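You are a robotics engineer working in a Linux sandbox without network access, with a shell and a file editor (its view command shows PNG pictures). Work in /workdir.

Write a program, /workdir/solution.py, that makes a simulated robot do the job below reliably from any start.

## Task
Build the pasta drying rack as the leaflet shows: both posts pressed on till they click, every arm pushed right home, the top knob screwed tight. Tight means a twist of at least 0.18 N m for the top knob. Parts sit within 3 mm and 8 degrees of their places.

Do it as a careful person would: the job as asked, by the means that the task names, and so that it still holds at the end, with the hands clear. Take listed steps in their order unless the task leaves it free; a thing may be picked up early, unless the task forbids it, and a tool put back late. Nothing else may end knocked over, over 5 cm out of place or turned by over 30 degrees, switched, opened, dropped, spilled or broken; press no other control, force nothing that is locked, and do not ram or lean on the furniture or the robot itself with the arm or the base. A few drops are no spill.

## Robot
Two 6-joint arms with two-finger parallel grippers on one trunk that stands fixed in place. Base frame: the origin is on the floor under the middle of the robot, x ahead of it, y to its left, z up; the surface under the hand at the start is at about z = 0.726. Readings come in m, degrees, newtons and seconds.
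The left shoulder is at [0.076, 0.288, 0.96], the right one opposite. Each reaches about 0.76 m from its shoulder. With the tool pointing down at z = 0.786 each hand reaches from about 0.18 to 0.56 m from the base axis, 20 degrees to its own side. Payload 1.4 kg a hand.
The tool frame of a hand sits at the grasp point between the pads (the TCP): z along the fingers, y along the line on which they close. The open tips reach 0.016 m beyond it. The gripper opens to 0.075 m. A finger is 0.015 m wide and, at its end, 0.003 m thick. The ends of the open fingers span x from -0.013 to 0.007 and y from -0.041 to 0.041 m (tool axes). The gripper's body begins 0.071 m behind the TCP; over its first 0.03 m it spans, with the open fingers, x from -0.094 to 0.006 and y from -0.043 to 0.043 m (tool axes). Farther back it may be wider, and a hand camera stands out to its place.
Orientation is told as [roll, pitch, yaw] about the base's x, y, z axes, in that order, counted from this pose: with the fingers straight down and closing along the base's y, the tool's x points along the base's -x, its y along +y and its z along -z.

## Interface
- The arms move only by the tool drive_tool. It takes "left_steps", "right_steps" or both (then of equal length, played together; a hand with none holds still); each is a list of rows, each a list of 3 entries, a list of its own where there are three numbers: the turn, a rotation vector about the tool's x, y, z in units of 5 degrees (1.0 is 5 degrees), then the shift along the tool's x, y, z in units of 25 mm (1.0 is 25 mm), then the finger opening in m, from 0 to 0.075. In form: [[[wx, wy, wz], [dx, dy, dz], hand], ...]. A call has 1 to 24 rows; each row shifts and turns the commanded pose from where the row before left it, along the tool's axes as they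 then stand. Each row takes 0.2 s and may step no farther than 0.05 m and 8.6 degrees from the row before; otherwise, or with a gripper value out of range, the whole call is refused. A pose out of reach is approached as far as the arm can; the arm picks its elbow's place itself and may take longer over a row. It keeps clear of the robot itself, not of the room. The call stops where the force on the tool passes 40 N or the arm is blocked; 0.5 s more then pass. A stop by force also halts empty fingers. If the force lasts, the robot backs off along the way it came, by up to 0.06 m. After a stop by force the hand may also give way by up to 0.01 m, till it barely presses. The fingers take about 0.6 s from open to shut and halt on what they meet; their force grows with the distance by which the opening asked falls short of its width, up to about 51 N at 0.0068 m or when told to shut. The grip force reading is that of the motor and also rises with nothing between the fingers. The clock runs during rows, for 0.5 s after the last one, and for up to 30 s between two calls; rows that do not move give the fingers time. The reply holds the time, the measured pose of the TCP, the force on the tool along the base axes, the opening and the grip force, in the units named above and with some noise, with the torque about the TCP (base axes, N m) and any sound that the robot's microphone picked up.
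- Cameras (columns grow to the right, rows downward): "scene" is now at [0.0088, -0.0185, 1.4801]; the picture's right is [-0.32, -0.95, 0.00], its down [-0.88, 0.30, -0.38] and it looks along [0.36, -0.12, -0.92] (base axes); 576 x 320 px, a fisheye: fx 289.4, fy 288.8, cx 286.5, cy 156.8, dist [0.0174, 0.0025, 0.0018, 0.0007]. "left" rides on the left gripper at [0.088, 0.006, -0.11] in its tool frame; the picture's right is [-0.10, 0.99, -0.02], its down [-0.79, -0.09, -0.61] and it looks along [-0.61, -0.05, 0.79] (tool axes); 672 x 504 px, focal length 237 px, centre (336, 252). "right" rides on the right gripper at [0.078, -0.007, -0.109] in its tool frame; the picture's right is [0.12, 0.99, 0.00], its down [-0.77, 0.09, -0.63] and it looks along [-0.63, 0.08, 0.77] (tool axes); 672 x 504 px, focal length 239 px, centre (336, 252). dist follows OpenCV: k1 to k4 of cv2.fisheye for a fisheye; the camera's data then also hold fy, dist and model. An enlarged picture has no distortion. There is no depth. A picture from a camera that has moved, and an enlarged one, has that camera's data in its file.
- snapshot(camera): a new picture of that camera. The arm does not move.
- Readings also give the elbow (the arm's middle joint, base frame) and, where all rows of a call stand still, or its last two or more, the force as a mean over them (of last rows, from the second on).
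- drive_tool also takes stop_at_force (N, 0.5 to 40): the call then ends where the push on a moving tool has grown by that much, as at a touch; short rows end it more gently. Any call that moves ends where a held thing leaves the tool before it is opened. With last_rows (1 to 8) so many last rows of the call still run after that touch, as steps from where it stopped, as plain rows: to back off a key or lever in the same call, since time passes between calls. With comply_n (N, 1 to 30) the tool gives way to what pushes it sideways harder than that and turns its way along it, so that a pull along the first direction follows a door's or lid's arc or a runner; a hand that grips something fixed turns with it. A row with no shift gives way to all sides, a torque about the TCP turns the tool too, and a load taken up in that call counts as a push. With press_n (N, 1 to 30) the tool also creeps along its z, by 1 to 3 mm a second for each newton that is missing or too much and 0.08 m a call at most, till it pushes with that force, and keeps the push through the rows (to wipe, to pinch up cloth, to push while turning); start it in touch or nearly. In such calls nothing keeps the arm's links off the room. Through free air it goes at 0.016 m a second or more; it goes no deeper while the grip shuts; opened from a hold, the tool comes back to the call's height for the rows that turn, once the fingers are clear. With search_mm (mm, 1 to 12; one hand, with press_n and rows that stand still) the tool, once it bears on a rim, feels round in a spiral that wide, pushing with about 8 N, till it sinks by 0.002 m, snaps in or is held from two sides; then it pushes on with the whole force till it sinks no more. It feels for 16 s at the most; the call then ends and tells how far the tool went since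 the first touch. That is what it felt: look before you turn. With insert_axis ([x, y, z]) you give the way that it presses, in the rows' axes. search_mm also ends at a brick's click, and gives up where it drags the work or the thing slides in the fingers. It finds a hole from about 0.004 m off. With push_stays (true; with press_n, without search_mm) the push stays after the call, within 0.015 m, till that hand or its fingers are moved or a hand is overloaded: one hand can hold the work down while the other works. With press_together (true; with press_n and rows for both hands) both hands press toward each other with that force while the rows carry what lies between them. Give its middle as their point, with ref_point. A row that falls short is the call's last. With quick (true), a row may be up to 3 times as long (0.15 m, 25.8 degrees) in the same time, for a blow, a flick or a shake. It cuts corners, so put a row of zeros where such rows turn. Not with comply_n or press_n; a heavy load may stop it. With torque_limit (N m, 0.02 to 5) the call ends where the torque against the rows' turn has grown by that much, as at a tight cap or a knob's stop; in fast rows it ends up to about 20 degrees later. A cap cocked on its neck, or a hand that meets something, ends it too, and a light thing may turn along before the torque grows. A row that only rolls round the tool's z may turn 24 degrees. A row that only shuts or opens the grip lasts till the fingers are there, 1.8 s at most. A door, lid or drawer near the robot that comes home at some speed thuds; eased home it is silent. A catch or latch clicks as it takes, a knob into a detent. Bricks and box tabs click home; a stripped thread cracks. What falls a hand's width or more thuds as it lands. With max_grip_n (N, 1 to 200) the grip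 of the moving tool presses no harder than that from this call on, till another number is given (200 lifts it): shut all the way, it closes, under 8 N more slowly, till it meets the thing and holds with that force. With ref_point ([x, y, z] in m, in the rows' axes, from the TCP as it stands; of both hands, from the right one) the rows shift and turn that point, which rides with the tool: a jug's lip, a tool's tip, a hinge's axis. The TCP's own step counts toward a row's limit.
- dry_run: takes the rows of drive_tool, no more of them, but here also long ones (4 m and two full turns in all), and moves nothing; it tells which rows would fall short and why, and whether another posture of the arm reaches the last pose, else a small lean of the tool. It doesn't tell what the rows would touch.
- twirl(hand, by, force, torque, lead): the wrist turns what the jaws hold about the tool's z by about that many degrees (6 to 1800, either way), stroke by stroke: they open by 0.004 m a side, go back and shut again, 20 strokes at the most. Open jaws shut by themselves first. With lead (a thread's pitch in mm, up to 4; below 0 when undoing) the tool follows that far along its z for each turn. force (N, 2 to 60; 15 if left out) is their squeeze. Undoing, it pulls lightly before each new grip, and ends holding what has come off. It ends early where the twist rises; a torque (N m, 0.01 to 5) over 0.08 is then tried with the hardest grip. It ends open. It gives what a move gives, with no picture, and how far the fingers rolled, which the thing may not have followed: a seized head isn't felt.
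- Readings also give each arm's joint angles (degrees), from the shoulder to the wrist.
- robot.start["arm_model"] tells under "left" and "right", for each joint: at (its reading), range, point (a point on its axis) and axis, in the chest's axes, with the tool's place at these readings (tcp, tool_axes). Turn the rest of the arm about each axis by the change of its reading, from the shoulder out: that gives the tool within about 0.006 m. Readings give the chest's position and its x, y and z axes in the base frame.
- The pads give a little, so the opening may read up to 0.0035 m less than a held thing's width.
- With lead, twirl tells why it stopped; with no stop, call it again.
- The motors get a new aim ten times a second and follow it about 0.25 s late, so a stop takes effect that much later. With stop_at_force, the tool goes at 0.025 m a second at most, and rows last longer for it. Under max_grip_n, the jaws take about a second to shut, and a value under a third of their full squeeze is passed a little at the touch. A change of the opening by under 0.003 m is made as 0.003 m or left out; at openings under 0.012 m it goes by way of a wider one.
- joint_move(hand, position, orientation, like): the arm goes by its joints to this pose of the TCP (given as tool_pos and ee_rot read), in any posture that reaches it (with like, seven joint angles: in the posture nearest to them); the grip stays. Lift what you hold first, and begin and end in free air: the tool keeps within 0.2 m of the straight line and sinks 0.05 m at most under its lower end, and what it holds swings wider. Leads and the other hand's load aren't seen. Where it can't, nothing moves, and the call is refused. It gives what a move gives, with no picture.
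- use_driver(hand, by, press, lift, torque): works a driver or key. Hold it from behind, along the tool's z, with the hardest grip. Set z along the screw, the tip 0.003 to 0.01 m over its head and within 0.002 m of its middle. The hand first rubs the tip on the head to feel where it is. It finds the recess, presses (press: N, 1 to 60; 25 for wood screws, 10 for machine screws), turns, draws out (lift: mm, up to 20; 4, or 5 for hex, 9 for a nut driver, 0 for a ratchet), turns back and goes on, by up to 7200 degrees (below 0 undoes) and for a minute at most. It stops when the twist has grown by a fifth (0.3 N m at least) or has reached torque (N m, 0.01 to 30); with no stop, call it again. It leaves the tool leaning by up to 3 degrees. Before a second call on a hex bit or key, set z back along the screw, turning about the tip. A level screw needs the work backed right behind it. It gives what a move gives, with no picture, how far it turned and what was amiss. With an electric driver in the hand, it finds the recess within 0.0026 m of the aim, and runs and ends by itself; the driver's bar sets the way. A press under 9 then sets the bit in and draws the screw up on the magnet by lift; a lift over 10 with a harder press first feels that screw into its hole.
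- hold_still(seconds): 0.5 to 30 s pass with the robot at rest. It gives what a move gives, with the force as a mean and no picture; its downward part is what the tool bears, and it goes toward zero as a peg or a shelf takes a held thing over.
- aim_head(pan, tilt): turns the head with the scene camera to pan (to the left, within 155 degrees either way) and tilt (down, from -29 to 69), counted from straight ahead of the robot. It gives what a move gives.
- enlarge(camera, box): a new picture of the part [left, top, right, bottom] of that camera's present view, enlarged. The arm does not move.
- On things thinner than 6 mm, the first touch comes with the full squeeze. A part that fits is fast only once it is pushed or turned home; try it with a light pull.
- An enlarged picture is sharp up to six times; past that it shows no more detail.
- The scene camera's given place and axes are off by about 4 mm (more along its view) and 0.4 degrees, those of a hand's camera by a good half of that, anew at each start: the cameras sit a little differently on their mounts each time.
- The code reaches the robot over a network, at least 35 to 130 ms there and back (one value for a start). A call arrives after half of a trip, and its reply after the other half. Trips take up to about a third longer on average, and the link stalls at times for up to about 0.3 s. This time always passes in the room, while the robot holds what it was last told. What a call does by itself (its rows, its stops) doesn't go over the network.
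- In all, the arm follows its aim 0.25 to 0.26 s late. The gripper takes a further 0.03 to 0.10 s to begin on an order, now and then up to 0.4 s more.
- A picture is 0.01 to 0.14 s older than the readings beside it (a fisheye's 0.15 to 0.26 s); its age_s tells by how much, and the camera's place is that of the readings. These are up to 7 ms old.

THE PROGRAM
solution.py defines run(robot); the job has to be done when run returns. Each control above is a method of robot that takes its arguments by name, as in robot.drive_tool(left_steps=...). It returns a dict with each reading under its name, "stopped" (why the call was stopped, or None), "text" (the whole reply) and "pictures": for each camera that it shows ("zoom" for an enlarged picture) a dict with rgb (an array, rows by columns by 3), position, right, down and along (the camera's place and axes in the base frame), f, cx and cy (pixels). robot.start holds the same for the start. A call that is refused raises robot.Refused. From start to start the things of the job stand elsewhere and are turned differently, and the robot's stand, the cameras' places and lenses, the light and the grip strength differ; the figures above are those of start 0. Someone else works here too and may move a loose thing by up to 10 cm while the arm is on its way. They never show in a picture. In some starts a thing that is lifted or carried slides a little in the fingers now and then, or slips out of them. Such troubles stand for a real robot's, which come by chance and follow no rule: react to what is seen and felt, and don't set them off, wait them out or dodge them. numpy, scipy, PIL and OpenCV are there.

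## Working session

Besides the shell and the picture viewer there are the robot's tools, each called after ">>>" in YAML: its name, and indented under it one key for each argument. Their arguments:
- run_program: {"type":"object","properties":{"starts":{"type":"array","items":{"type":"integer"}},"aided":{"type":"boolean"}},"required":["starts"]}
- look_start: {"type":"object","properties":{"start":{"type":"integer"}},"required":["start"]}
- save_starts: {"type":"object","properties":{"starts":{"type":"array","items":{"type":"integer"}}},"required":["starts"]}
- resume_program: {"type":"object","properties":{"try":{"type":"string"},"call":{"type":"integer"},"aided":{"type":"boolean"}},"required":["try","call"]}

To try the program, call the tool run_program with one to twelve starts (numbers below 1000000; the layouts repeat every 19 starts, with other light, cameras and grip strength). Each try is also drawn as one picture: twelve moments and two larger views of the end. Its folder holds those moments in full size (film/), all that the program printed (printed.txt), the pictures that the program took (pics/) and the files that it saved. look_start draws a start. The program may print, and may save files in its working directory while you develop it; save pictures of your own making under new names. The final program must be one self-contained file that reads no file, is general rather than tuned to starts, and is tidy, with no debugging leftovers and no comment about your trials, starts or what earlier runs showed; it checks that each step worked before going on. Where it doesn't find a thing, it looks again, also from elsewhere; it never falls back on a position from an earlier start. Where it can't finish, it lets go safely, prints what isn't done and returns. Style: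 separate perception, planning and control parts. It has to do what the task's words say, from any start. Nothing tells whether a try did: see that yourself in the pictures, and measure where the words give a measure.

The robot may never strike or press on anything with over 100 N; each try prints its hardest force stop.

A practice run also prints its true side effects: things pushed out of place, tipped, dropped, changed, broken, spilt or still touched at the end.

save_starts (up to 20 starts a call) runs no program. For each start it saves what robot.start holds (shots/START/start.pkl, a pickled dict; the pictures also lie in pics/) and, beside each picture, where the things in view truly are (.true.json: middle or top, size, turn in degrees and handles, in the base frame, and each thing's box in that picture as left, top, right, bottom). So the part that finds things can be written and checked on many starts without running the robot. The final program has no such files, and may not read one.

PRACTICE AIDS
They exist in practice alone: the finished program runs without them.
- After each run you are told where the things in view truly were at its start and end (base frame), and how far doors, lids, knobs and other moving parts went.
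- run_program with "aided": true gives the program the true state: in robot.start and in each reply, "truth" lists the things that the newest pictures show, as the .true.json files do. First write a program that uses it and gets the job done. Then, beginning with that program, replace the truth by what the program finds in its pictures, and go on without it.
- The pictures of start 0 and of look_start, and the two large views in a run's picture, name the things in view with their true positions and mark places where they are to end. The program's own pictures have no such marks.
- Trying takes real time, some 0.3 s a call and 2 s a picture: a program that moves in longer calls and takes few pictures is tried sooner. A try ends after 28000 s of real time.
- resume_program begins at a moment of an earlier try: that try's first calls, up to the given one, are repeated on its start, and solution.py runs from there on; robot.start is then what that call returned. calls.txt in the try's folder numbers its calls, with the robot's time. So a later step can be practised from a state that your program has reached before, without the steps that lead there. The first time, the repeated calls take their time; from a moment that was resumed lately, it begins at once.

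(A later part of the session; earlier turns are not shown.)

View /workdir/view/a.png

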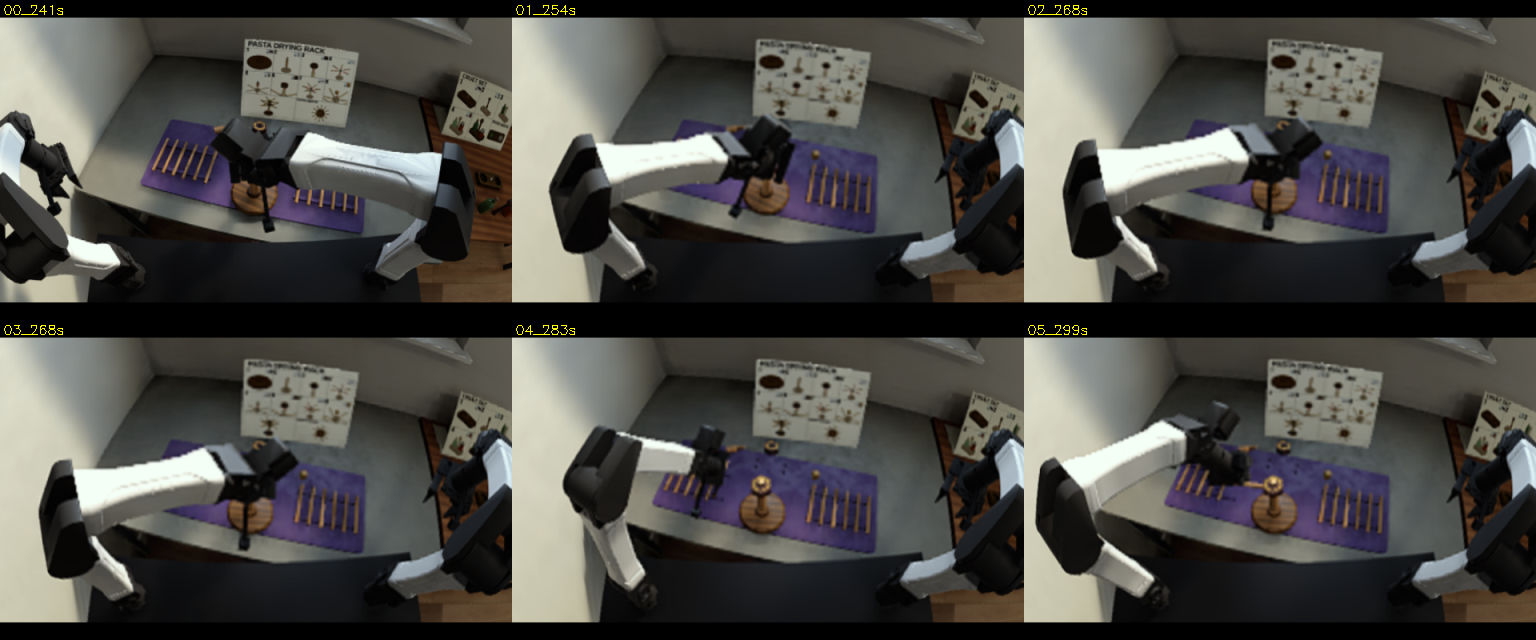

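```bash
cd /workdir && wc -l src/*.py dev/*.py && cat src/a_geometry.py src/c_parts.py
```

```text
   211 src/a_geometry.py
   104 src/b_shapes.py
   158 src/c_parts.py
   161 src/c_world.py
   233 src/d_vision.py
   214 src/e_survey.py
   204 src/f_eyes.py
   262 src/g_planning.py
   191 src/h_control.py
   165 src/i_skills.py
   127 src/j_job.py
    11 dev/a1.py
    36 dev/base.py
    19 dev/c1.py
    18 dev/c2.py
     9 dev/ed.py
    34 dev/f1.py
    16 dev/f2.py
    18 dev/f3.py
    13 dev/g1.py
    43 dev/harness.py
     9 dev/jl.py
    10 dev/k1.py
    36 dev/k2.py
    17 dev/k3.py
    10 dev/k4.py
    12 dev/k5.py
    24 dev/k6.py
     3 dev/ld.py
    35 dev/mock.py
    19 dev/montage.py
    12 dev/mz.py
    16 dev/ortho.py
     8 dev/p1.py
    19 dev/p2.py
    48 dev/parts0.py
    11 dev/q.py
    18 dev/refine.py
    13 dev/s0.py
    24 dev/s1.py
    24 dev/s2.py
    18 dev/steps.py
   105 dev/steps_old.py
    10 dev/t.py
  2748 total
import itertools

import cv2
import numpy as np
from scipy.linalg import block_diag
from scipy.optimize import least_squares
from scipy.spatial import ConvexHull
from scipy.spatial.transform import Rotation

# ======================================================================================
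# Geometry: poses are 4 x 4 matrices, lengths are metres, angles are radians
# ======================================================================================

MM = 0.001
DEG = np.pi / 180
X, Y, Z = np.eye(3)
HANDS = ("left", "right")


def unit(v):
    v = np.asarray(v, float)
    return v / (np.linalg.norm(v, axis=-1, keepdims=True) + 1e-12)


def norm(v):
    return np.linalg.norm(v, axis=-1)


def wrap(angle, period=2 * np.pi):
    return (angle + period / 2) % period - period / 2


def heading(v):
    return np.arctan2(v[..., 1], v[..., 0])


def rot_exp(v):
    return cv2.Rodrigues(np.asarray(v, float))[0]


def rot_log(rotation):
    return Rotation.from_matrix(rotation[..., :3, :3]).as_rotvec()


def pose(rotation=np.eye(3), position=(0, 0, 0)):
    T = np.eye(4)
    T[:3, :3], T[:3, 3] = rotation[:3, :3], position
    return T


def shift(*v):
    return pose(position=np.ravel(v))


def turn(axis, angle):
    """Rotation about coordinate axis 0, 1 or 2; an array of angles gives an array of poses."""
    angle = np.asarray(angle, float)
    T = np.tile(np.eye(4), angle.shape + (1, 1))
    i, j = (axis + 1) % 3, (axis + 2) % 3
    T[..., i, i] = T[..., j, j] = np.cos(angle)
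    T[..., j, i] = np.sin(angle)
    T[..., i, j] = -T[..., j, i]
    return T


def inv(T):
    return np.linalg.inv(T)


def place(T, points):
    return np.asarray(points, float) @ T[:3, :3].T + T[:3, 3]


def nudge(step):
    """The pose of a small step: three shifts, then a rotation vector."""
    return pose(rot_exp(step[3:6]), step[:3])


def gap(T):
    """The inverse of nudge."""
    return np.r_[T[:3, 3], rot_log(T)]


def difference(A, B):
    """The shift and the turn that take pose B to pose A, in the axes that both are given in."""
    return np.r_[A[:3, 3] - B[:3, 3], rot_log(A @ inv(B))]


def frame(z_axis, x_hint, position=(0, 0, 0)):
    z = unit(z_axis)
    y = unit(np.cross(z, x_hint))
    return pose(np.c_[np.cross(y, z), y, z], position)


def blend(A, B, t):
    rotation = A[:3, :3] @ rot_exp(t * rot_log(inv(A) @ B))
    return pose(rotation, (1 - t) * A[:3, 3] + t * B[:3, 3])


def respun(A, B):
    """The turn about its own z axis that brings pose A nearest to pose B."""
    M = inv(A) @ B
    return turn(2, np.arctan2(M[1, 0] - M[0, 1], M[0, 0] + M[1, 1]))


def angle_between(a, b):
    return np.arccos(np.clip(unit(a) @ unit(b), -1, 1))


def units(mm, degrees):
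    return np.r_[np.broadcast_to(mm, 3) * MM, np.broadcast_to(degrees, 3) * DEG]


def spread(mm, degrees, about=np.eye(4)):
    """The covariance of a pose that is unsure by so much along and round the axes of a frame fixed in it."""
    R = about[:3, :3]
    root = np.block([[R, np.cross(about[:3, 3], R.T).T], [0 * R, R]]) * units(mm, degrees)
    return root @ root.T


class Node:
    """A frame in a tree of poses."""

    def __init__(self, local, parent=None, shape=None):
        self.local, self.parent, self.shape = local, parent, shape

    @property
    def world(self):
        return self.local if self.parent is None else self.parent.world @ self.local

    @world.setter
    def world(self, T):
        self.local = T if self.parent is None else inv(self.parent.world) @ T

    def attach(self, parent):
        T = self.world
        self.parent = parent
        self.world = T

    def chain(self):
        return [self] + (self.parent.chain() if self.parent else [])


class Kinematics:
    """Closed-form kinematics of one arm. All methods also take stacks of poses or joints."""

    LIMITS = np.array([[-148, 173], [-88, 118], [2, 175], [-88, 88], [2, 178], [-118, 118]]) * DEG
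    SHOULDER, UPPER, FORE, WRIST = 0.02, 0.264, (0.245, 0.06), 0.074
    TOOL = turn(1, np.pi / 2) @ shift(0.044, 0, 0.1663)
    MASSES = ((1, (0, 0, 0.13), 1.3), (2, (0.12, 0, 0.05), 0.9), (3, (0.05, 0, 0.02), 0.45), (6, (-0.035, 0, -0.1), 0.9))

    def __init__(self, hand, chest):
        self.sign = 1 if hand == "right" else -1
        self.base = np.add(chest, (0.06, -0.3 * self.sign, 0))

    def links(self, q):
        """The frames of the six joints and of the tool."""
        q, s = np.moveaxis(np.asarray(q, float), -1, 0), self.sign
        steps = [shift(self.base) @ turn(2, s * q[0]),
                 shift(self.SHOULDER, 0, 0) @ turn(1, q[1]),
                 shift(0, 0, self.UPPER) @ turn(1, q[2] - np.pi / 2),
                 shift(self.FORE[0], 0, self.FORE[1]) @ turn(1, q[3]),
                 shift(self.WRIST, 0, 0) @ turn(2, -s * (q[4] - np.pi / 2)),
                 turn(0, s * q[5]), self.TOOL]
        return list(itertools.accumulate(steps, np.matmul))

    def forward(self, q):
        return self.links(q)[-1]

    def inverse(self, T):
        """Joint angles for a tool pose, nan where it is beyond the arm's length."""
        W = T @ inv(self.TOOL)
        w = W[..., :3, 3] - self.base
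        swing = heading(w)
        M = turn(2, -swing) @ W
        pitch = np.arctan2(-M[..., 2, 0], M[..., 0, 0])
        yaw = np.arcsin(np.clip(M[..., 1, 0], -1, 1))
        roll = np.arctan2(-M[..., 1, 2], M[..., 1, 1])
        out = norm(w[..., :2]) - self.SHOULDER - self.WRIST * np.cos(pitch)
        up = w[..., 2] + self.WRIST * np.sin(pitch)
        a, b, c = self.UPPER, np.hypot(*self.FORE), np.hypot(out, up)
        with np.errstate(invalid="ignore"):
            lift = np.arctan2(out, up) - np.arccos((a * a + c * c - b * b) / (2 * a * c))
            bend = np.arccos((c * c - a * a - b * b) / (2 * a * b)) + np.arctan2(self.FORE[1], self.FORE[0])
        s = self.sign
        return np.stack([s * swing, lift, bend, pitch - lift - bend + np.pi / 2, np.pi / 2 - s * yaw, s * roll], -1)

    def jacobian(self, q, point=None):
        """How the tool, or a point that rides with it, shifts and turns with each joint."""
        frames, s = self.links(q), self.sign
        axes = np.array([k * F[:3, i] for F, i, k in zip(frames, (2, 1, 1, 1, 2, 0), (s, 1, 1, 1, -s, s))])
        levers = (frames[-1][:3, 3] if point is None else point) - np.array([F[:3, 3] for F in frames[:6]])
        return np.r_[np.cross(axes, levers).T, axes.T]

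    def weight(self, q):
        """The torque that the arm's own weight puts on each joint."""
        frames = self.links(q)
        return sum(-9.81 * mass * self.jacobian(q, place(frames[link], at))[2] * (np.arange(6) <= link)
                   for link, at, mass in self.MASSES)

    def margin(self, q):
        """How far the joints are from their ends and from a stretched elbow; below 0 is out of reach."""
        room = np.minimum(q - self.LIMITS[:, 0], self.LIMITS[:, 1] - q) - np.array([0, 0, 22, 0, 8, 0]) * DEG
        return np.nan_to_num(room.min(-1), nan=-1.0)


def read_pose(reply, hand):
    rotation = Rotation.from_euler("xyz", reply[hand + "_ee_rot"], degrees=True).as_matrix()
    return pose(rotation @ np.diag([-1.0, 1.0, -1.0]), reply[hand + "_tool_pos"])


def box(x, y, z):
    return np.array(list(itertools.product(x, y, z)), float) * MM


def prism(axis, centre, radius, span):
    """The corners of an eight-sided stand-in for a cylinder along a coordinate axis; lengths in mm."""
    spokes = turn(axis, (np.arange(8) + 0.5) * np.pi / 4)[:, :3, (axis + 1) % 3] * radius * 1.08
    return np.vstack([spokes + centre + np.eye(3)[axis] * end for end in span]) * MM


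def beads(start, end, radius):
    """A row of overlapping balls, each as x, y, z and radius."""
    count = 1 + int(np.ceil(norm(np.subtract(end, start)) / (1.2 * radius)))
    return np.c_[np.linspace(start, end, count), np.full(count, radius)]


def wreath(reach, z, radius, count):
    return np.c_[turn(2, (np.arange(count) + 0.5) * 2 * np.pi / count)[:, :3, 0] * reach + z * Z, np.full(count, radius)]


def place_balls(T, balls):
    return np.c_[place(T, balls[:, :3]), balls[:, 3]]


class Kit:
    """The rack's parts. Each stands on its origin with z up; sizes are in mm of a kit of scale 1."""

    COUNT = {"foot": 1, "long post": 1, "hub": 2, "arm": 12, "short post": 1, "knob": 1}
    HEIGHT = {"foot": 31.9, "long post": 180, "hub": 24.3, "arm": 140.6, "short post": 72, "knob": 29}
    HEX, HUB_FLAT, HOLE_HEIGHT, HOLE_SLOPE, HOLE_DEPTH = 7.5, 26.25, 14.35, 10 * DEG, 14.7
    SEATS = {("long post", "foot"): (17.2, 0), ("hub", "long post"): (142.3, 0), ("short post", "long post"): (166.6, 0),
             ("hub", "short post"): (37, 30), ("knob", "short post"): (61.3, 0)}
    ENTRY = {"long post": 14.7, "hub": 37.7, "arm": HOLE_DEPTH, "short post": 13.4, "knob": 10.7}
    MASS = {"foot": 0.19, "long post": 0.05, "hub": 0.035, "arm": 0.009, "short post": 0.015, "knob": 0.01}
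    BOARD, BOARD_THICK = (149.3, 385.7), 9

    def __init__(self, scale):
        self.resize(scale)

    def resize(self, scale):
        self.mm = scale * MM
        self.shapes = {kind: Shape(pale=kind not in ("foot", "hub")) for kind in self.COUNT}
        foot, post, hub, arm, stub, knob = self.shapes.values()
        six, flat = self.HEX, self.HUB_FLAT

        self._turned(foot, [(0.4, 75, 0), (11.1, 75, 0.3), (16, 67.85, 1)])
        self._turned(foot, [(16, 22.2, 0), (31.3, 20.6, 0.5), (31.9, 19.9, 0.5)], None, (False, True))
        foot.add_mark(shift(31.9 * self.mm * Z), six * self.mm, 0, 2.0)
        foot.balls = np.r_[wreath(66, 8.5, 9, 30), wreath(50, 8.5, 9, 18), wreath(32, 8.5, 9, 12), wreath(12, 22, 10, 8)]

        self._turned(post, [(0, six - 1.1, 0.5), (1.1, six, 0.5), (14.7, six, 0)], 0, (True, False))
        self._turned(post, [(14.7, 12, 0.5), (15.7, 13, 0.5), (141.3, 13, 0.5), (142.3, 12, 0.5)])
        self._turned(post, [(142.3, six, 0), (178.9, six, 0.5), (180, six - 1.1, 0.5)], 0, (False, True))
        post.balls = np.r_[beads(8 * Z, 8 * Z, 8.5), beads(25 * Z, 132 * Z, 13), beads(150 * Z, 172 * Z, 8.5)]

        self._turned(hub, [(0, flat - 0.8, 0.5), (0.8, flat, 0.5), (23.5, flat, 0.5), (24.3, flat - 0.8, 0.5)], 0)
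        for radius, phase in ((17.5, None), (20.75, None), (six, 0)):
            hub.add_mark(shift(24.3 * self.mm * Z), radius * self.mm, phase)
        hub.add_mark(turn(0, np.pi), six * self.mm, 0)
        for k in range(6):
            hub.add_mark(self.mouth(k) @ turn(1, self.HOLE_SLOPE), 6 * self.mm)
        hub.balls = np.r_[wreath(18, 12, 12.5, 6), beads(12 * Z, 12 * Z, 12.5)]

        self._turned(arm, [(0, 4.7, 0.3), (0.8, 5.5, 0.3), (139.8, 5.5, 0.3), (140.6, 4.7, 0.3)])
        arm.balls = beads(4 * Z, 136.6 * Z, 5.8)

        self._turned(stub, [(0, 12, 0.5), (1, 13, 0.5), (36, 13, 0.5), (37, 12, 0.5)])
        self._turned(stub, [(37, six, 0), (59.2, six, 0.5), (60.3, six - 1.1, 0.5)], np.pi / 6, (False, True))
        self._turned(stub, [(60.3, 3, 0), (72, 3, 0)], None, (False, True))
        stub.add_mark(turn(0, np.pi), six * self.mm, 0)
        stub.balls = np.r_[beads(11 * Z, 26 * Z, 13), beads(44 * Z, 53 * Z, 8.5), beads(64 * Z, 68 * Z, 4)]

        self._turned(knob, [(0, 12.1, 0.5), (6.75, 12.1, 0), (11, 15, 0), (21, 15, 0), (27, 10.25, 0), (29, 6, 0)])
        knob.balls = beads(15 * Z, 15 * Z, 15)

        board = self.shapes["board"] = Shape()
        (a, b), gaps = self.BOARD, (-1, 1)
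        board.add_piece(box((-a, a), (-b, b), (-self.BOARD_THICK, 0)) * scale)
        for i in gaps:
            board.add_line(*(np.array([i * a, j * (b - 15), 0]) * self.mm for j in gaps), Z, Z, 1.0, 8 * MM)
            board.add_line(*(np.array([j * (a - 15), i * b, 0]) * self.mm for j in gaps), Z, Z, 1.0, 4 * MM)
        rails = [beads((x, i * 142, 7), (x, i * 352, 7), 7.5) for x in (23, -71) for i in gaps]
        board.balls = np.vstack(rails + [(x, i * 49, 6, 7) for x in (76, 106) for i in gaps])
        for shape in self.shapes.values():
            shape.balls = shape.balls * self.mm

    def _turned(self, shape, profile, phase=None, ends=(True, True)):
        shape.add_turned([(z * self.mm, r * self.mm, weight) for z, r, weight in profile], phase, ends)

    def seats(self, kind, under):
        """The poses that a part may have when it is home on the part under it."""
        if kind == "arm":
            return [self.mouth(k) @ shift(-self.HOLE_DEPTH * self.mm * Z) for k in range(6)]
        height, phase = self.SEATS[kind, under]
        return [shift(height * self.mm * Z) @ turn(2, (phase + 60 * k) * DEG) for k in range(6)]

    def mouth(self, k):
        """The mouth of a hub's k-th hole, with z pointing out along the hole."""
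        at = np.array([self.HUB_FLAT, 0, self.HOLE_HEIGHT]) * self.mm
        return turn(2, k * np.pi / 3) @ shift(at) @ turn(1, np.pi / 2 - self.HOLE_SLOPE)


class Part(Node):
    """A part of the kit. Its parent is None while it lies loose, else the hand or the part that carries it."""

    def __init__(self, kind, kit, T):
        self.kind, self.kit, self.local, self.parent = kind, kit, T, None
        self.seat, self.home = None, False

    @property
    def shape(self):
        return self.kit.shapes[self.kind]

    @property
    def middle(self):
        return place(self.world, self.shape.centre)

    @property
    def corners(self):
        return place(self.world, self.shape.corners)

    @property
    def balls(self):
        return place_balls(self.world, self.shape.balls)

    @property
    def offset(self):
        """How far it is from its seat on the part under it."""
        return gap(inv(self.seat) @ self.local)

    def twins(self):
        """The poses that it can't be told from: an arm may go in with either end."""
        if self.kind != "arm" or self.parent is not None:
            return [self.world]
        ends = place(self.world, np.outer((0, Kit.HEIGHT["arm"] * self.kit.mm), Z))
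        return [frame(b - a, -Z, a) for a, b in (ends, ends[::-1])]

    def level_spread(self, across, up, tilt, yaw):
        """The covariance of its pose, told along and round the room's axes."""
        return spread((across, across, up), (tilt, tilt, yaw), inv(self.world) @ shift(self.middle))


class Leaflet(Node):
    """The card that stands behind the board, as a slab that leans back from its lower edge."""

    WIDTH, HEIGHT, LEAN = 0.4, 0.3, 20 * DEG

    def __init__(self, T):
        super().__init__(T, None, Shape())
        up = self.HEIGHT * np.array([np.sin(self.LEAN), 0, np.cos(self.LEAN)])
        feet = [np.array([0.02, y, 0]) for y in np.linspace(-self.WIDTH / 2, self.WIDTH / 2, 17)]
        self.shape.balls = np.vstack([beads(foot, foot + up, 0.022) for foot in feet])

    def covers(self, point):
        x, y = place(inv(self.world), point)[:2]
        return x > 0.01 and abs(y) < self.WIDTH / 2 + 0.3 * x
```

```bash
cd /workdir && cat src/c_world.py src/f_eyes.py
```

```text
def camera_pose(data):
    rotation = Rotation.from_matrix(np.c_[data["right"], data["down"], data["along"]])
    return pose(rotation.as_matrix(), data["position"])


def solid(pieces, rods, slack):
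    """A piece of the robot: convex pieces, and rods (two ends and a radius, in mm) that stand in for them."""
    shape = Shape(slack=slack * MM)
    for corners in pieces:
        shape.add_piece(corners)
    shape.balls = np.vstack([beads(*rod) for rod in rods]) * MM
    return shape


def finger_shape(side):
    sections = [box(x, (side * 1.4, side * thick), [z]) for z, x, thick in
                ((16, (-6, 7), 3), (-15, (-28, 9), 8), (-38, (-45, 10), 17), (-71, (-94, 13), 28))]
    sections[-1] = np.r_[sections[-1], box((-93, 12), (side * 1.4, side * 28), [-57])]
    rods = [((0, side * 3, 10), (3, side * 6, -20), 6), ((-10, side * 3, 0), (-30, side * 5, -30), 6),
            ((0, side * 10, -35), (-35, side * 10, -45), 11), ((0, side * 14, -62), (-80, side * 14, -64), 14)]
    return solid([np.r_[a, b] for a, b in zip(sections, sections[1:])], rods, 1.5)


class Hand:
    """What is known of one arm: its joints and their errors, its camera, its shape and what it holds."""

    OPEN = 0.075

    def __init__(self, name, start):
        self.name, self.side = name, 1 if name == "left" else -1
        self.kinematics = Kinematics(name, start["chest position"])
        self.zero, self.flex = np.zeros(6), np.zeros(6)
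        self.stiction = np.tile([1.6, 1.2, 1.0, 1.15, 1.1, 1.2], (2, 1))
        self.held, self.opening, self.aim = None, self.OPEN, None
        palm = solid([box((-94, 13), (-45, 45), (-92, -60)), box((-90, -60), (-20, 20), (-115, -90)),
                      prism(2, (-44, 0, 0), 30, (-200, -90)), box((-20, 80), (-6, 6), (-133, -121))],
                     [((-5, y, -78), (-76, y, -78), 19) for y in (-27, 0, 27)] + [((-44, 0, -100), (-44, 0, -170), 34)], 4)
        self.wrist = Node(np.eye(4))
        self.tool = Node(np.eye(4), self.wrist, palm)
        self.mount = inv(read_pose(start, name)) @ camera_pose(start["pictures"][name])
        housing = solid([box((-15, 15), (-15, 15), (-36, -2))], [((0, 0, -18), (0, 0, -18), 22)], 1)
        self.camera = Node(self.mount, self.tool, housing)
        self.fingers = [Node(np.eye(4), self.tool, finger_shape(side)) for side in (1, -1)]
        self.limbs = [Node(np.eye(4), None, shape) for shape in (
            solid([prism(2, (0, 0, 0), 45, (0, 305))], [((0, 0, 40), (0, 0, 264), 48)], 8),
            solid([box((-40, 275), (-38, 38), (25, 92))], [((0, 0, 40), (245, 0, 60), 42)], 8),
            solid([prism(2, (74, 0, 0), 33, (-45, 80)), box((0, 74), (-38, 38), (-30, 60))], [((74, 0, -15), (74, 0, 50), 36)], 8))]
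        self.update(start)

    def update(self, reply):
        self.reading = read_pose(reply, self.name)
        rounded, grain = np.delete(reply[self.name + "_joint angles"], 2) * DEG, units(0.1, 0.1)
        slopes = np.r_[self.kinematics.jacobian(rounded) / grain[:, None], np.eye(6) / grain[3]]
        misses = np.r_[difference(self.reading, self.kinematics.forward(rounded)) / grain, np.zeros(6)]
        self.joints = rounded + np.linalg.lstsq(slopes, misses, rcond=None)[0]
        self.width = reply[self.name + "_width"]
        self.force = np.array(reply.get(self.name + "_mean force", reply[self.name + "_force"]))
        frames = self.links(self.joints)
        self.wrist.local = frames[-1]
        for limb, T in zip(self.limbs, frames[1:]):
            limb.local = T
        for finger, side in zip(self.fingers, (1, -1)):
            finger.local = shift(side * self.width / 2 * Y)

    def links(self, joints):
        return self.kinematics.links(joints + self.zero - self.flex)

    def pose_at(self, joints):
        """Where the tool truly is at these joint readings."""
        return self.links(joints)[-1] @ self.tool.local

    def solve(self, T):
        """The joint readings at which the tool truly has this pose."""
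        return self.kinematics.inverse(T @ inv(self.tool.local)) - self.zero + self.flex

    def ease(self, T):
        return self.kinematics.margin(self.solve(T))

    def carry(self, part):
        part.attach(self.tool)
        self.held = part

    @property
    def point(self):
        """The frame that matters in a move, in the tool's frame: that of the held part, if any."""
        return self.held.local if self.held else np.eye(4)

    @property
    def bodies(self):
        return [self.tool, self.camera, *self.fingers, *self.limbs]


class World:
    """Everything that is known about the robot and the work."""

    def __init__(self, start):
        self.hands = [Hand(name, start) for name in HANDS]
        self.head = Node(camera_pose(start["pictures"]["scene"]))
        self.scene = Node(np.eye(4), self.head)
        self.plate = Node(shift(start["chest position"]), None, solid(
            [box((-100, 157), (-410, 410), (-90, -70))], [((145, -400, -80), (145, 400, -80), 14)], 6))
        self.kit = Kit(1.0)
        self.board = Part("board", self.kit, shift(0.73 * Z))
        self.leaflet = None
        self.parts = []

    @property
    def top(self):
        return self.board.local[2, 3]

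    @property
    def table(self):
        return self.top - Kit.BOARD_THICK * self.kit.mm

    def ground(self, points):
        """The height of the board or of the table under these points."""
        inside = np.abs(place(inv(self.board.world), points)[..., :2]) < np.array(Kit.BOARD) * self.kit.mm
        return self.table + (self.top - self.table) * inside.all(-1)

    def arm_height(self, point):
        """How high the axis of a drying arm lies here, on the rails or beside them."""
        x, y = place(inv(self.board.world), point)[:2] / self.kit.mm
        return 14 if 137 < abs(y) < 357 and abs(x + 24) < 47 else 5.5

    def plausible(self, point):
        """Whether a loose part may be seen at this point of the table."""
        near = np.abs(place(inv(self.board.world), point)[:2]) < np.array(Kit.BOARD) * self.kit.mm + 0.25
        back = inv(self.plate.world)
        hidden = self.plate.shape.hides(place(back, self.scene.world[:3, 3]), place(back, [point]), 0)[0]
        return near.all() and not hidden and not (self.leaflet and self.leaflet.covers(point))

    def bodies(self):
        return self.parts + [self.plate] + [body for hand in self.hands for body in hand.bodies]

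    def loose(self, kind):
        return self.on(None, kind)

    def on(self, under, kind):
        return [part for part in self.parts if part.kind == kind and part.parent is under]

    def arm_in(self, hub, hole):
        """The arm in a hub's hole, or None."""
        way = self.kit.mouth(hole)[:3, 2]
        return next((arm for arm in self.on(hub, "arm") if arm.seat[:3, 2] @ way > 0.9), None)

    @property
    def foot(self):
        return next((part for part in self.parts if part.kind == "foot"), None)

    @property
    def rack(self):
        return self.carried(self.foot)

    def carried(self, node):
        """The parts that move with this node."""
        return [part for part in self.parts if node in part.chain()]

    def other(self, hand):
        return self.hands[hand is self.hands[0]]


# ======================================================================================
# Perception: taking pictures and keeping the world up to date
# ======================================================================================


class Eyes:
    """Takes pictures and corrects the world's poses by them."""

    PLAY = spread(1.8, 0.5) + spread(0, (0.4, 0.4, 0.6), shift(-0.044, 0, -0.17))
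    ENOUGH = 0.62

    def __init__(self, link, world):
        self.link, self.world = link, world
        self.lenses = {name: (data["f"], np.array([data["cx"], data["cy"]]), np.array(data["rgb"].shape[1::-1]))
                       for name, data in link.start["pictures"].items()}

    def _enlarge(self, name, camera, middle, size):
        whole = self.lenses[name][2]
        size = np.minimum(size, whole)
        corner = np.clip(middle - size / 2, 0, whole - size)
        reply = self.link.call("enlarge", camera=name, box=[int(v) for v in (*corner, *(corner + size))])
        data = reply["pictures"]["zoom"]
        if name == "scene":
            self.world.head.local = camera_pose(data)
        return Picture(data, camera)

    def shoot(self, hand, points, border=10 * MM):
        """A picture of these points from a hand's camera, or from the head if hand is None."""
        name, camera = (hand.name, hand.camera) if hand else ("scene", self.world.scene)
        f, centre, whole = self.lenses[name]
        local = place(inv(camera.world), points)
        plane = local[:, :2] / np.maximum(local[:, 2:], 0.01)
        pixels = np.clip(centre + f * (plane if hand else unit(plane) * np.arctan(norm(plane))[:, None]), 0, whole)
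        aspect = np.array([1, 0.75 if hand else 1])
        wide = ((np.ptp(pixels, axis=0) + 2 * border * f / np.median(norm(local))) / aspect).max()
        return self._enlarge(name, camera, (pixels.min(0) + pixels.max(0)) / 2, max(wide, whole[0] / 6) * aspect)

    def tiles(self):
        """Six enlarged pictures from the head that cover the table in front of the robot."""
        f, centre, _ = self.lenses["scene"]
        return [self._enlarge("scene", self.world.scene, centre + f * np.array([u, v]), np.full(2, 0.47 * f))
                for u in (-0.43, 0, 0.43) for v in (-0.12, 0.19)]

    def first_survey(self):
        """Finds the board, the leaflet and the parts. Returns the pictures, or None if the work isn't seen."""
        world, pictures = self.world, self.tiles()
        world.parts = []
        seen = PlanView(pictures, world.top).board()
        if seen is None:
            return None
        world.kit.resize(seen[1] / (2 * Kit.BOARD[1] * MM))
        world.board.local = seen[0] @ shift(-Kit.BOARD[0] * world.kit.mm * X)
        survey = Survey(world, pictures)
        edge = survey.leaflet()
        world.leaflet = None if edge is None else Leaflet(edge)
        scale = survey.gauge()
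        if scale is None:
            return None
        world.kit.resize(scale)
        Fit(pictures, [world.board], {world.board: spread((6, 6, 0), (0, 0, 1))}, world.bodies()).run()
        self.complete(survey)
        return pictures

    def missing(self):
        counts = {kind: count - sum(p.kind == kind for p in self.world.parts) for kind, count in Kit.COUNT.items()}
        return {kind: count for kind, count in counts.items() if count}

    def complete(self, survey):
        for kind in ("foot", "long post", "arm", "hub", "knob", "short post"):
            if kind in self.missing():
                self.world.parts += survey.find(kind, self.missing()[kind])

    def sight(self, hand, first):
        """Finds where a hand's camera is from the parts that it sees. Returns the picture and the joints."""
        world = self.world
        whole = self.lenses[hand.name][2]
        picture = self._enlarge(hand.name, hand.camera, whole * (0.5, 0.42), whole * 0.55)
        bodies, start, axis, results = world.parts + [world.board], hand.tool.local, shift(-0.044 * X), []
        for roll in (0, 2.5, -2.5, 5, -5, 7.5, -7.5)[:7 if first else 3]:
            hand.tool.local = start @ axis @ turn(2, roll * DEG) @ inv(axis)
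            Fit([picture], bodies, {hand.tool: spread(5, 2.5 if first else 1.2)}, world.bodies()).run(tolerances=(3,))
            fit = Fit([picture], bodies, {hand.tool: spread(4, 1)}, world.bodies()).run()
            results.append((fit.support()[0], hand.tool.local))
            if results[-1][0] > 0.8:
                break
        share, best = max(results, key=lambda result: result[0])
        hand.tool.local = best if share > 0.6 else start
        picture.camera = Node(hand.camera.world)
        picture.blockers = [Node(body.world, None, body.shape) for body in hand.bodies]
        return (picture, hand.joints) if share > 0.6 else None

    def calibrate(self, tiles, sights):
        """Finds the errors of the joints and the cameras, and the true size and place of the work.

        First all pictures are brought to agree with each other, then with the joints' readings.
        """
        world = self.world
        things = world.parts + [world.board]
        views = [(hand, *view) for hand in sights for view in sights[hand]]
        free = {part: loose_spread(part) / 4 for part in world.parts}
        free.update({picture.camera: spread(4, 1) for _, picture, _ in views})
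        free.update({world.scene: spread(6, 0.5), world.board: spread((2, 2, 0.2), (0.02, 0.02, 0.3))})
        Fit(tiles + [view[1] for view in views], things, free, [world.plate]).run(False, (1.0, 0.5, 0.3))

        def moved(T, x):
            lever = T[:3, 3] - centre
            return shift(centre + x[:3]) @ turn(2, x[3]) @ pose(T, lever * (1 + x[4]))

        def misfit(x):
            errors = dict(zip(world.hands, x[5:].reshape(2, 2, 6)))
            rows = [gap(inv(world.head.world) @ moved(world.scene.world, x)) / units(4.5, 0.4)]
            for hand, picture, joints in views:
                camera = hand.kinematics.forward(joints + errors[hand][0]) @ hand.camera.local @ nudge(errors[hand][1])
                rows.append(gap(inv(camera) @ moved(picture.camera.world, x)) / units(1.2, 0.3))
            for zero, mount in errors.values():
                rows += [zero / DEG / (0.7, 0.7, 0.7, 1.5, 1.5, 4), mount / units(2, 0.25)]
            return np.concatenate(rows)

        centre = world.board.middle
        result = least_squares(misfit, np.zeros(29), x_scale=0.01, loss="cauchy", f_scale=3)
        x = result.x
        world.kit.resize(world.kit.mm / MM * (1 + x[4]))
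        for node in things + [world.scene] + [world.leaflet] * (world.leaflet is not None):
            node.world = moved(node.world, x)
        for hand, (zero, mount) in zip(world.hands, x[5:].reshape(2, 2, 6)):
            hand.zero, hand.camera.local, hand.tool.local = zero, hand.camera.local @ nudge(mount), np.eye(4)
            hand.update(self.link.reply)
        return result

    def _play(self, part, across):
        """How far a part may have moved against what carries it; the rack may have slid by across mm."""
        if part.parent is None:
            tall = len(self.world.carried(part)) > 1
            return part.level_spread(across, 0.2, 0.2, 0.5 * across) if tall else loose_spread(part) / 4
        if not isinstance(part.parent, Part):
            return spread((0.7, 0.3, 0.7), (0.7, 1.2, 0.7), inv(part.local))
        if part.kind == "arm":
            return spread((0.2, 0.2, 0.5 if part.home else 1.5), (0.8, 0.8, 0))
        return spread((0.15, 0.15, 0.15 if part.home else 1), (0.2, 0.2, 1))

    def _fit(self, pictures, bodies, across=2):
        free = {hand.tool: self.PLAY for hand in self.world.hands}
        free.update({part: self._play(part, across) for part in bodies if part is not self.world.board})
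        fit = Fit(pictures, bodies, free, self.world.bodies()).run()
        show(fit)
        return fit

    def _rephase(self, pictures, part):
        """Finds anew how a part with six-sided ends is turned about its own axis."""
        if part.kind in ("foot", "long post", "short post"):
            guesses = [part.world @ turn(2, angle * DEG) for angle in (0, -10, 10, -20, 20, 30)]
            best_fit(pictures, part, guesses, lambda _: spread(0.3, (0.2, 0.2, 6)), self.world.bodies(), False)

    def locate(self, hand, part):
        """Looks at a loose part from the hand above it. Tells whether it still lies there."""
        world, pictures = self.world, [self.shoot(hand, part.corners, 25 * MM)]
        free = {hand.tool: self.PLAY, part: self._play(part, 2)}
        fit = Fit(pictures, world.parts + [world.board], free, world.bodies()).run()
        show(fit)
        log("locate", part.kind, sup(fit, [part], None), "%.2f" % fit.certainty(part), mm(hand.tool.local))
        if fit.certainty(part) < self.ENOUGH:
            fit.undo()
            return False
        self._rephase(pictures, part)
        return True

    def in_hand(self, hand):
        """Finds how the held part sits in the fingers, also after it has slid. Tells whether it was seen."""
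        part, blockers = hand.held, self.world.bodies()
        pictures, start, before = [self.shoot(hand, part.corners, 15 * MM)], part.local, part.world
        unsure = lambda _: spread((2, 0.7, 2), (1.5, 3, 1.5), inv(part.local))
        share = best_fit(pictures, part, [before], unsure, blockers)
        if share < 0.85:
            guesses = [hand.tool.world @ shift(drop * MM * Z) @ turn(1, tilt * DEG) @ start @ shift(slide * MM * Z)
                       for tilt in (0, -10, 10, -20, 20) for slide, drop in ((0, 0), (0, 5), (-8, 0), (8, 0), (-16, 0), (16, 0))]
            share = best_fit(pictures, part, guesses, unsure, blockers)
        log("in hand", part.kind, "%.2f" % share, mm(inv(start) @ part.local))
        if share < self.ENOUGH:
            part.local = start
        return share >= self.ENOUGH

    def mating(self, mate, across=2):
        """Measures a held part against its seat. Tells whether both were seen."""
        world, part = self.world, mate.part
        axis = place(mate.home, np.outer((mate.entry - 0.05, mate.entry + 0.04), Z))
        pictures = [self.shoot(mate.hand, axis, 28 * MM), self.shoot(None, np.r_[axis, part.corners], 25 * MM)]
        fit = self._fit(pictures, world.rack + [part], across)
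        log("look", sup(fit, world.rack, [part]), (mate.offset / units(1, 1)).round(1), "doubt %.2f" % (fit.doubt(part, mate.under, part.world[:3, 3]) / MM), (world.foot.middle / MM).round(1))
        if min(fit.support([part])[0], fit.support(world.rack)[0]) < self.ENOUGH:
            fit.undo()
            return False
        return True

    def rack(self, hands=(), across=2):
        """Looks at the whole rack from the head and from these hands. Returns the fit, or None if it isn't there."""
        rack = self.world.rack
        points = np.vstack([part.corners for part in rack])
        top = points[points[:, 2] > points[:, 2].max() - 0.06]
        fit = self._fit([self.shoot(hand, top) for hand in hands] + [self.shoot(None, points)], rack, across)
        log("rack", sup(fit, rack), (self.world.foot.middle / MM).round(1), *[p.kind[:3] + "%.1f" % (p.offset[2] / MM) for p in rack if p.parent])
        if fit.support()[0] < self.ENOUGH:
            fit.undo()
            return None
        return fit
```

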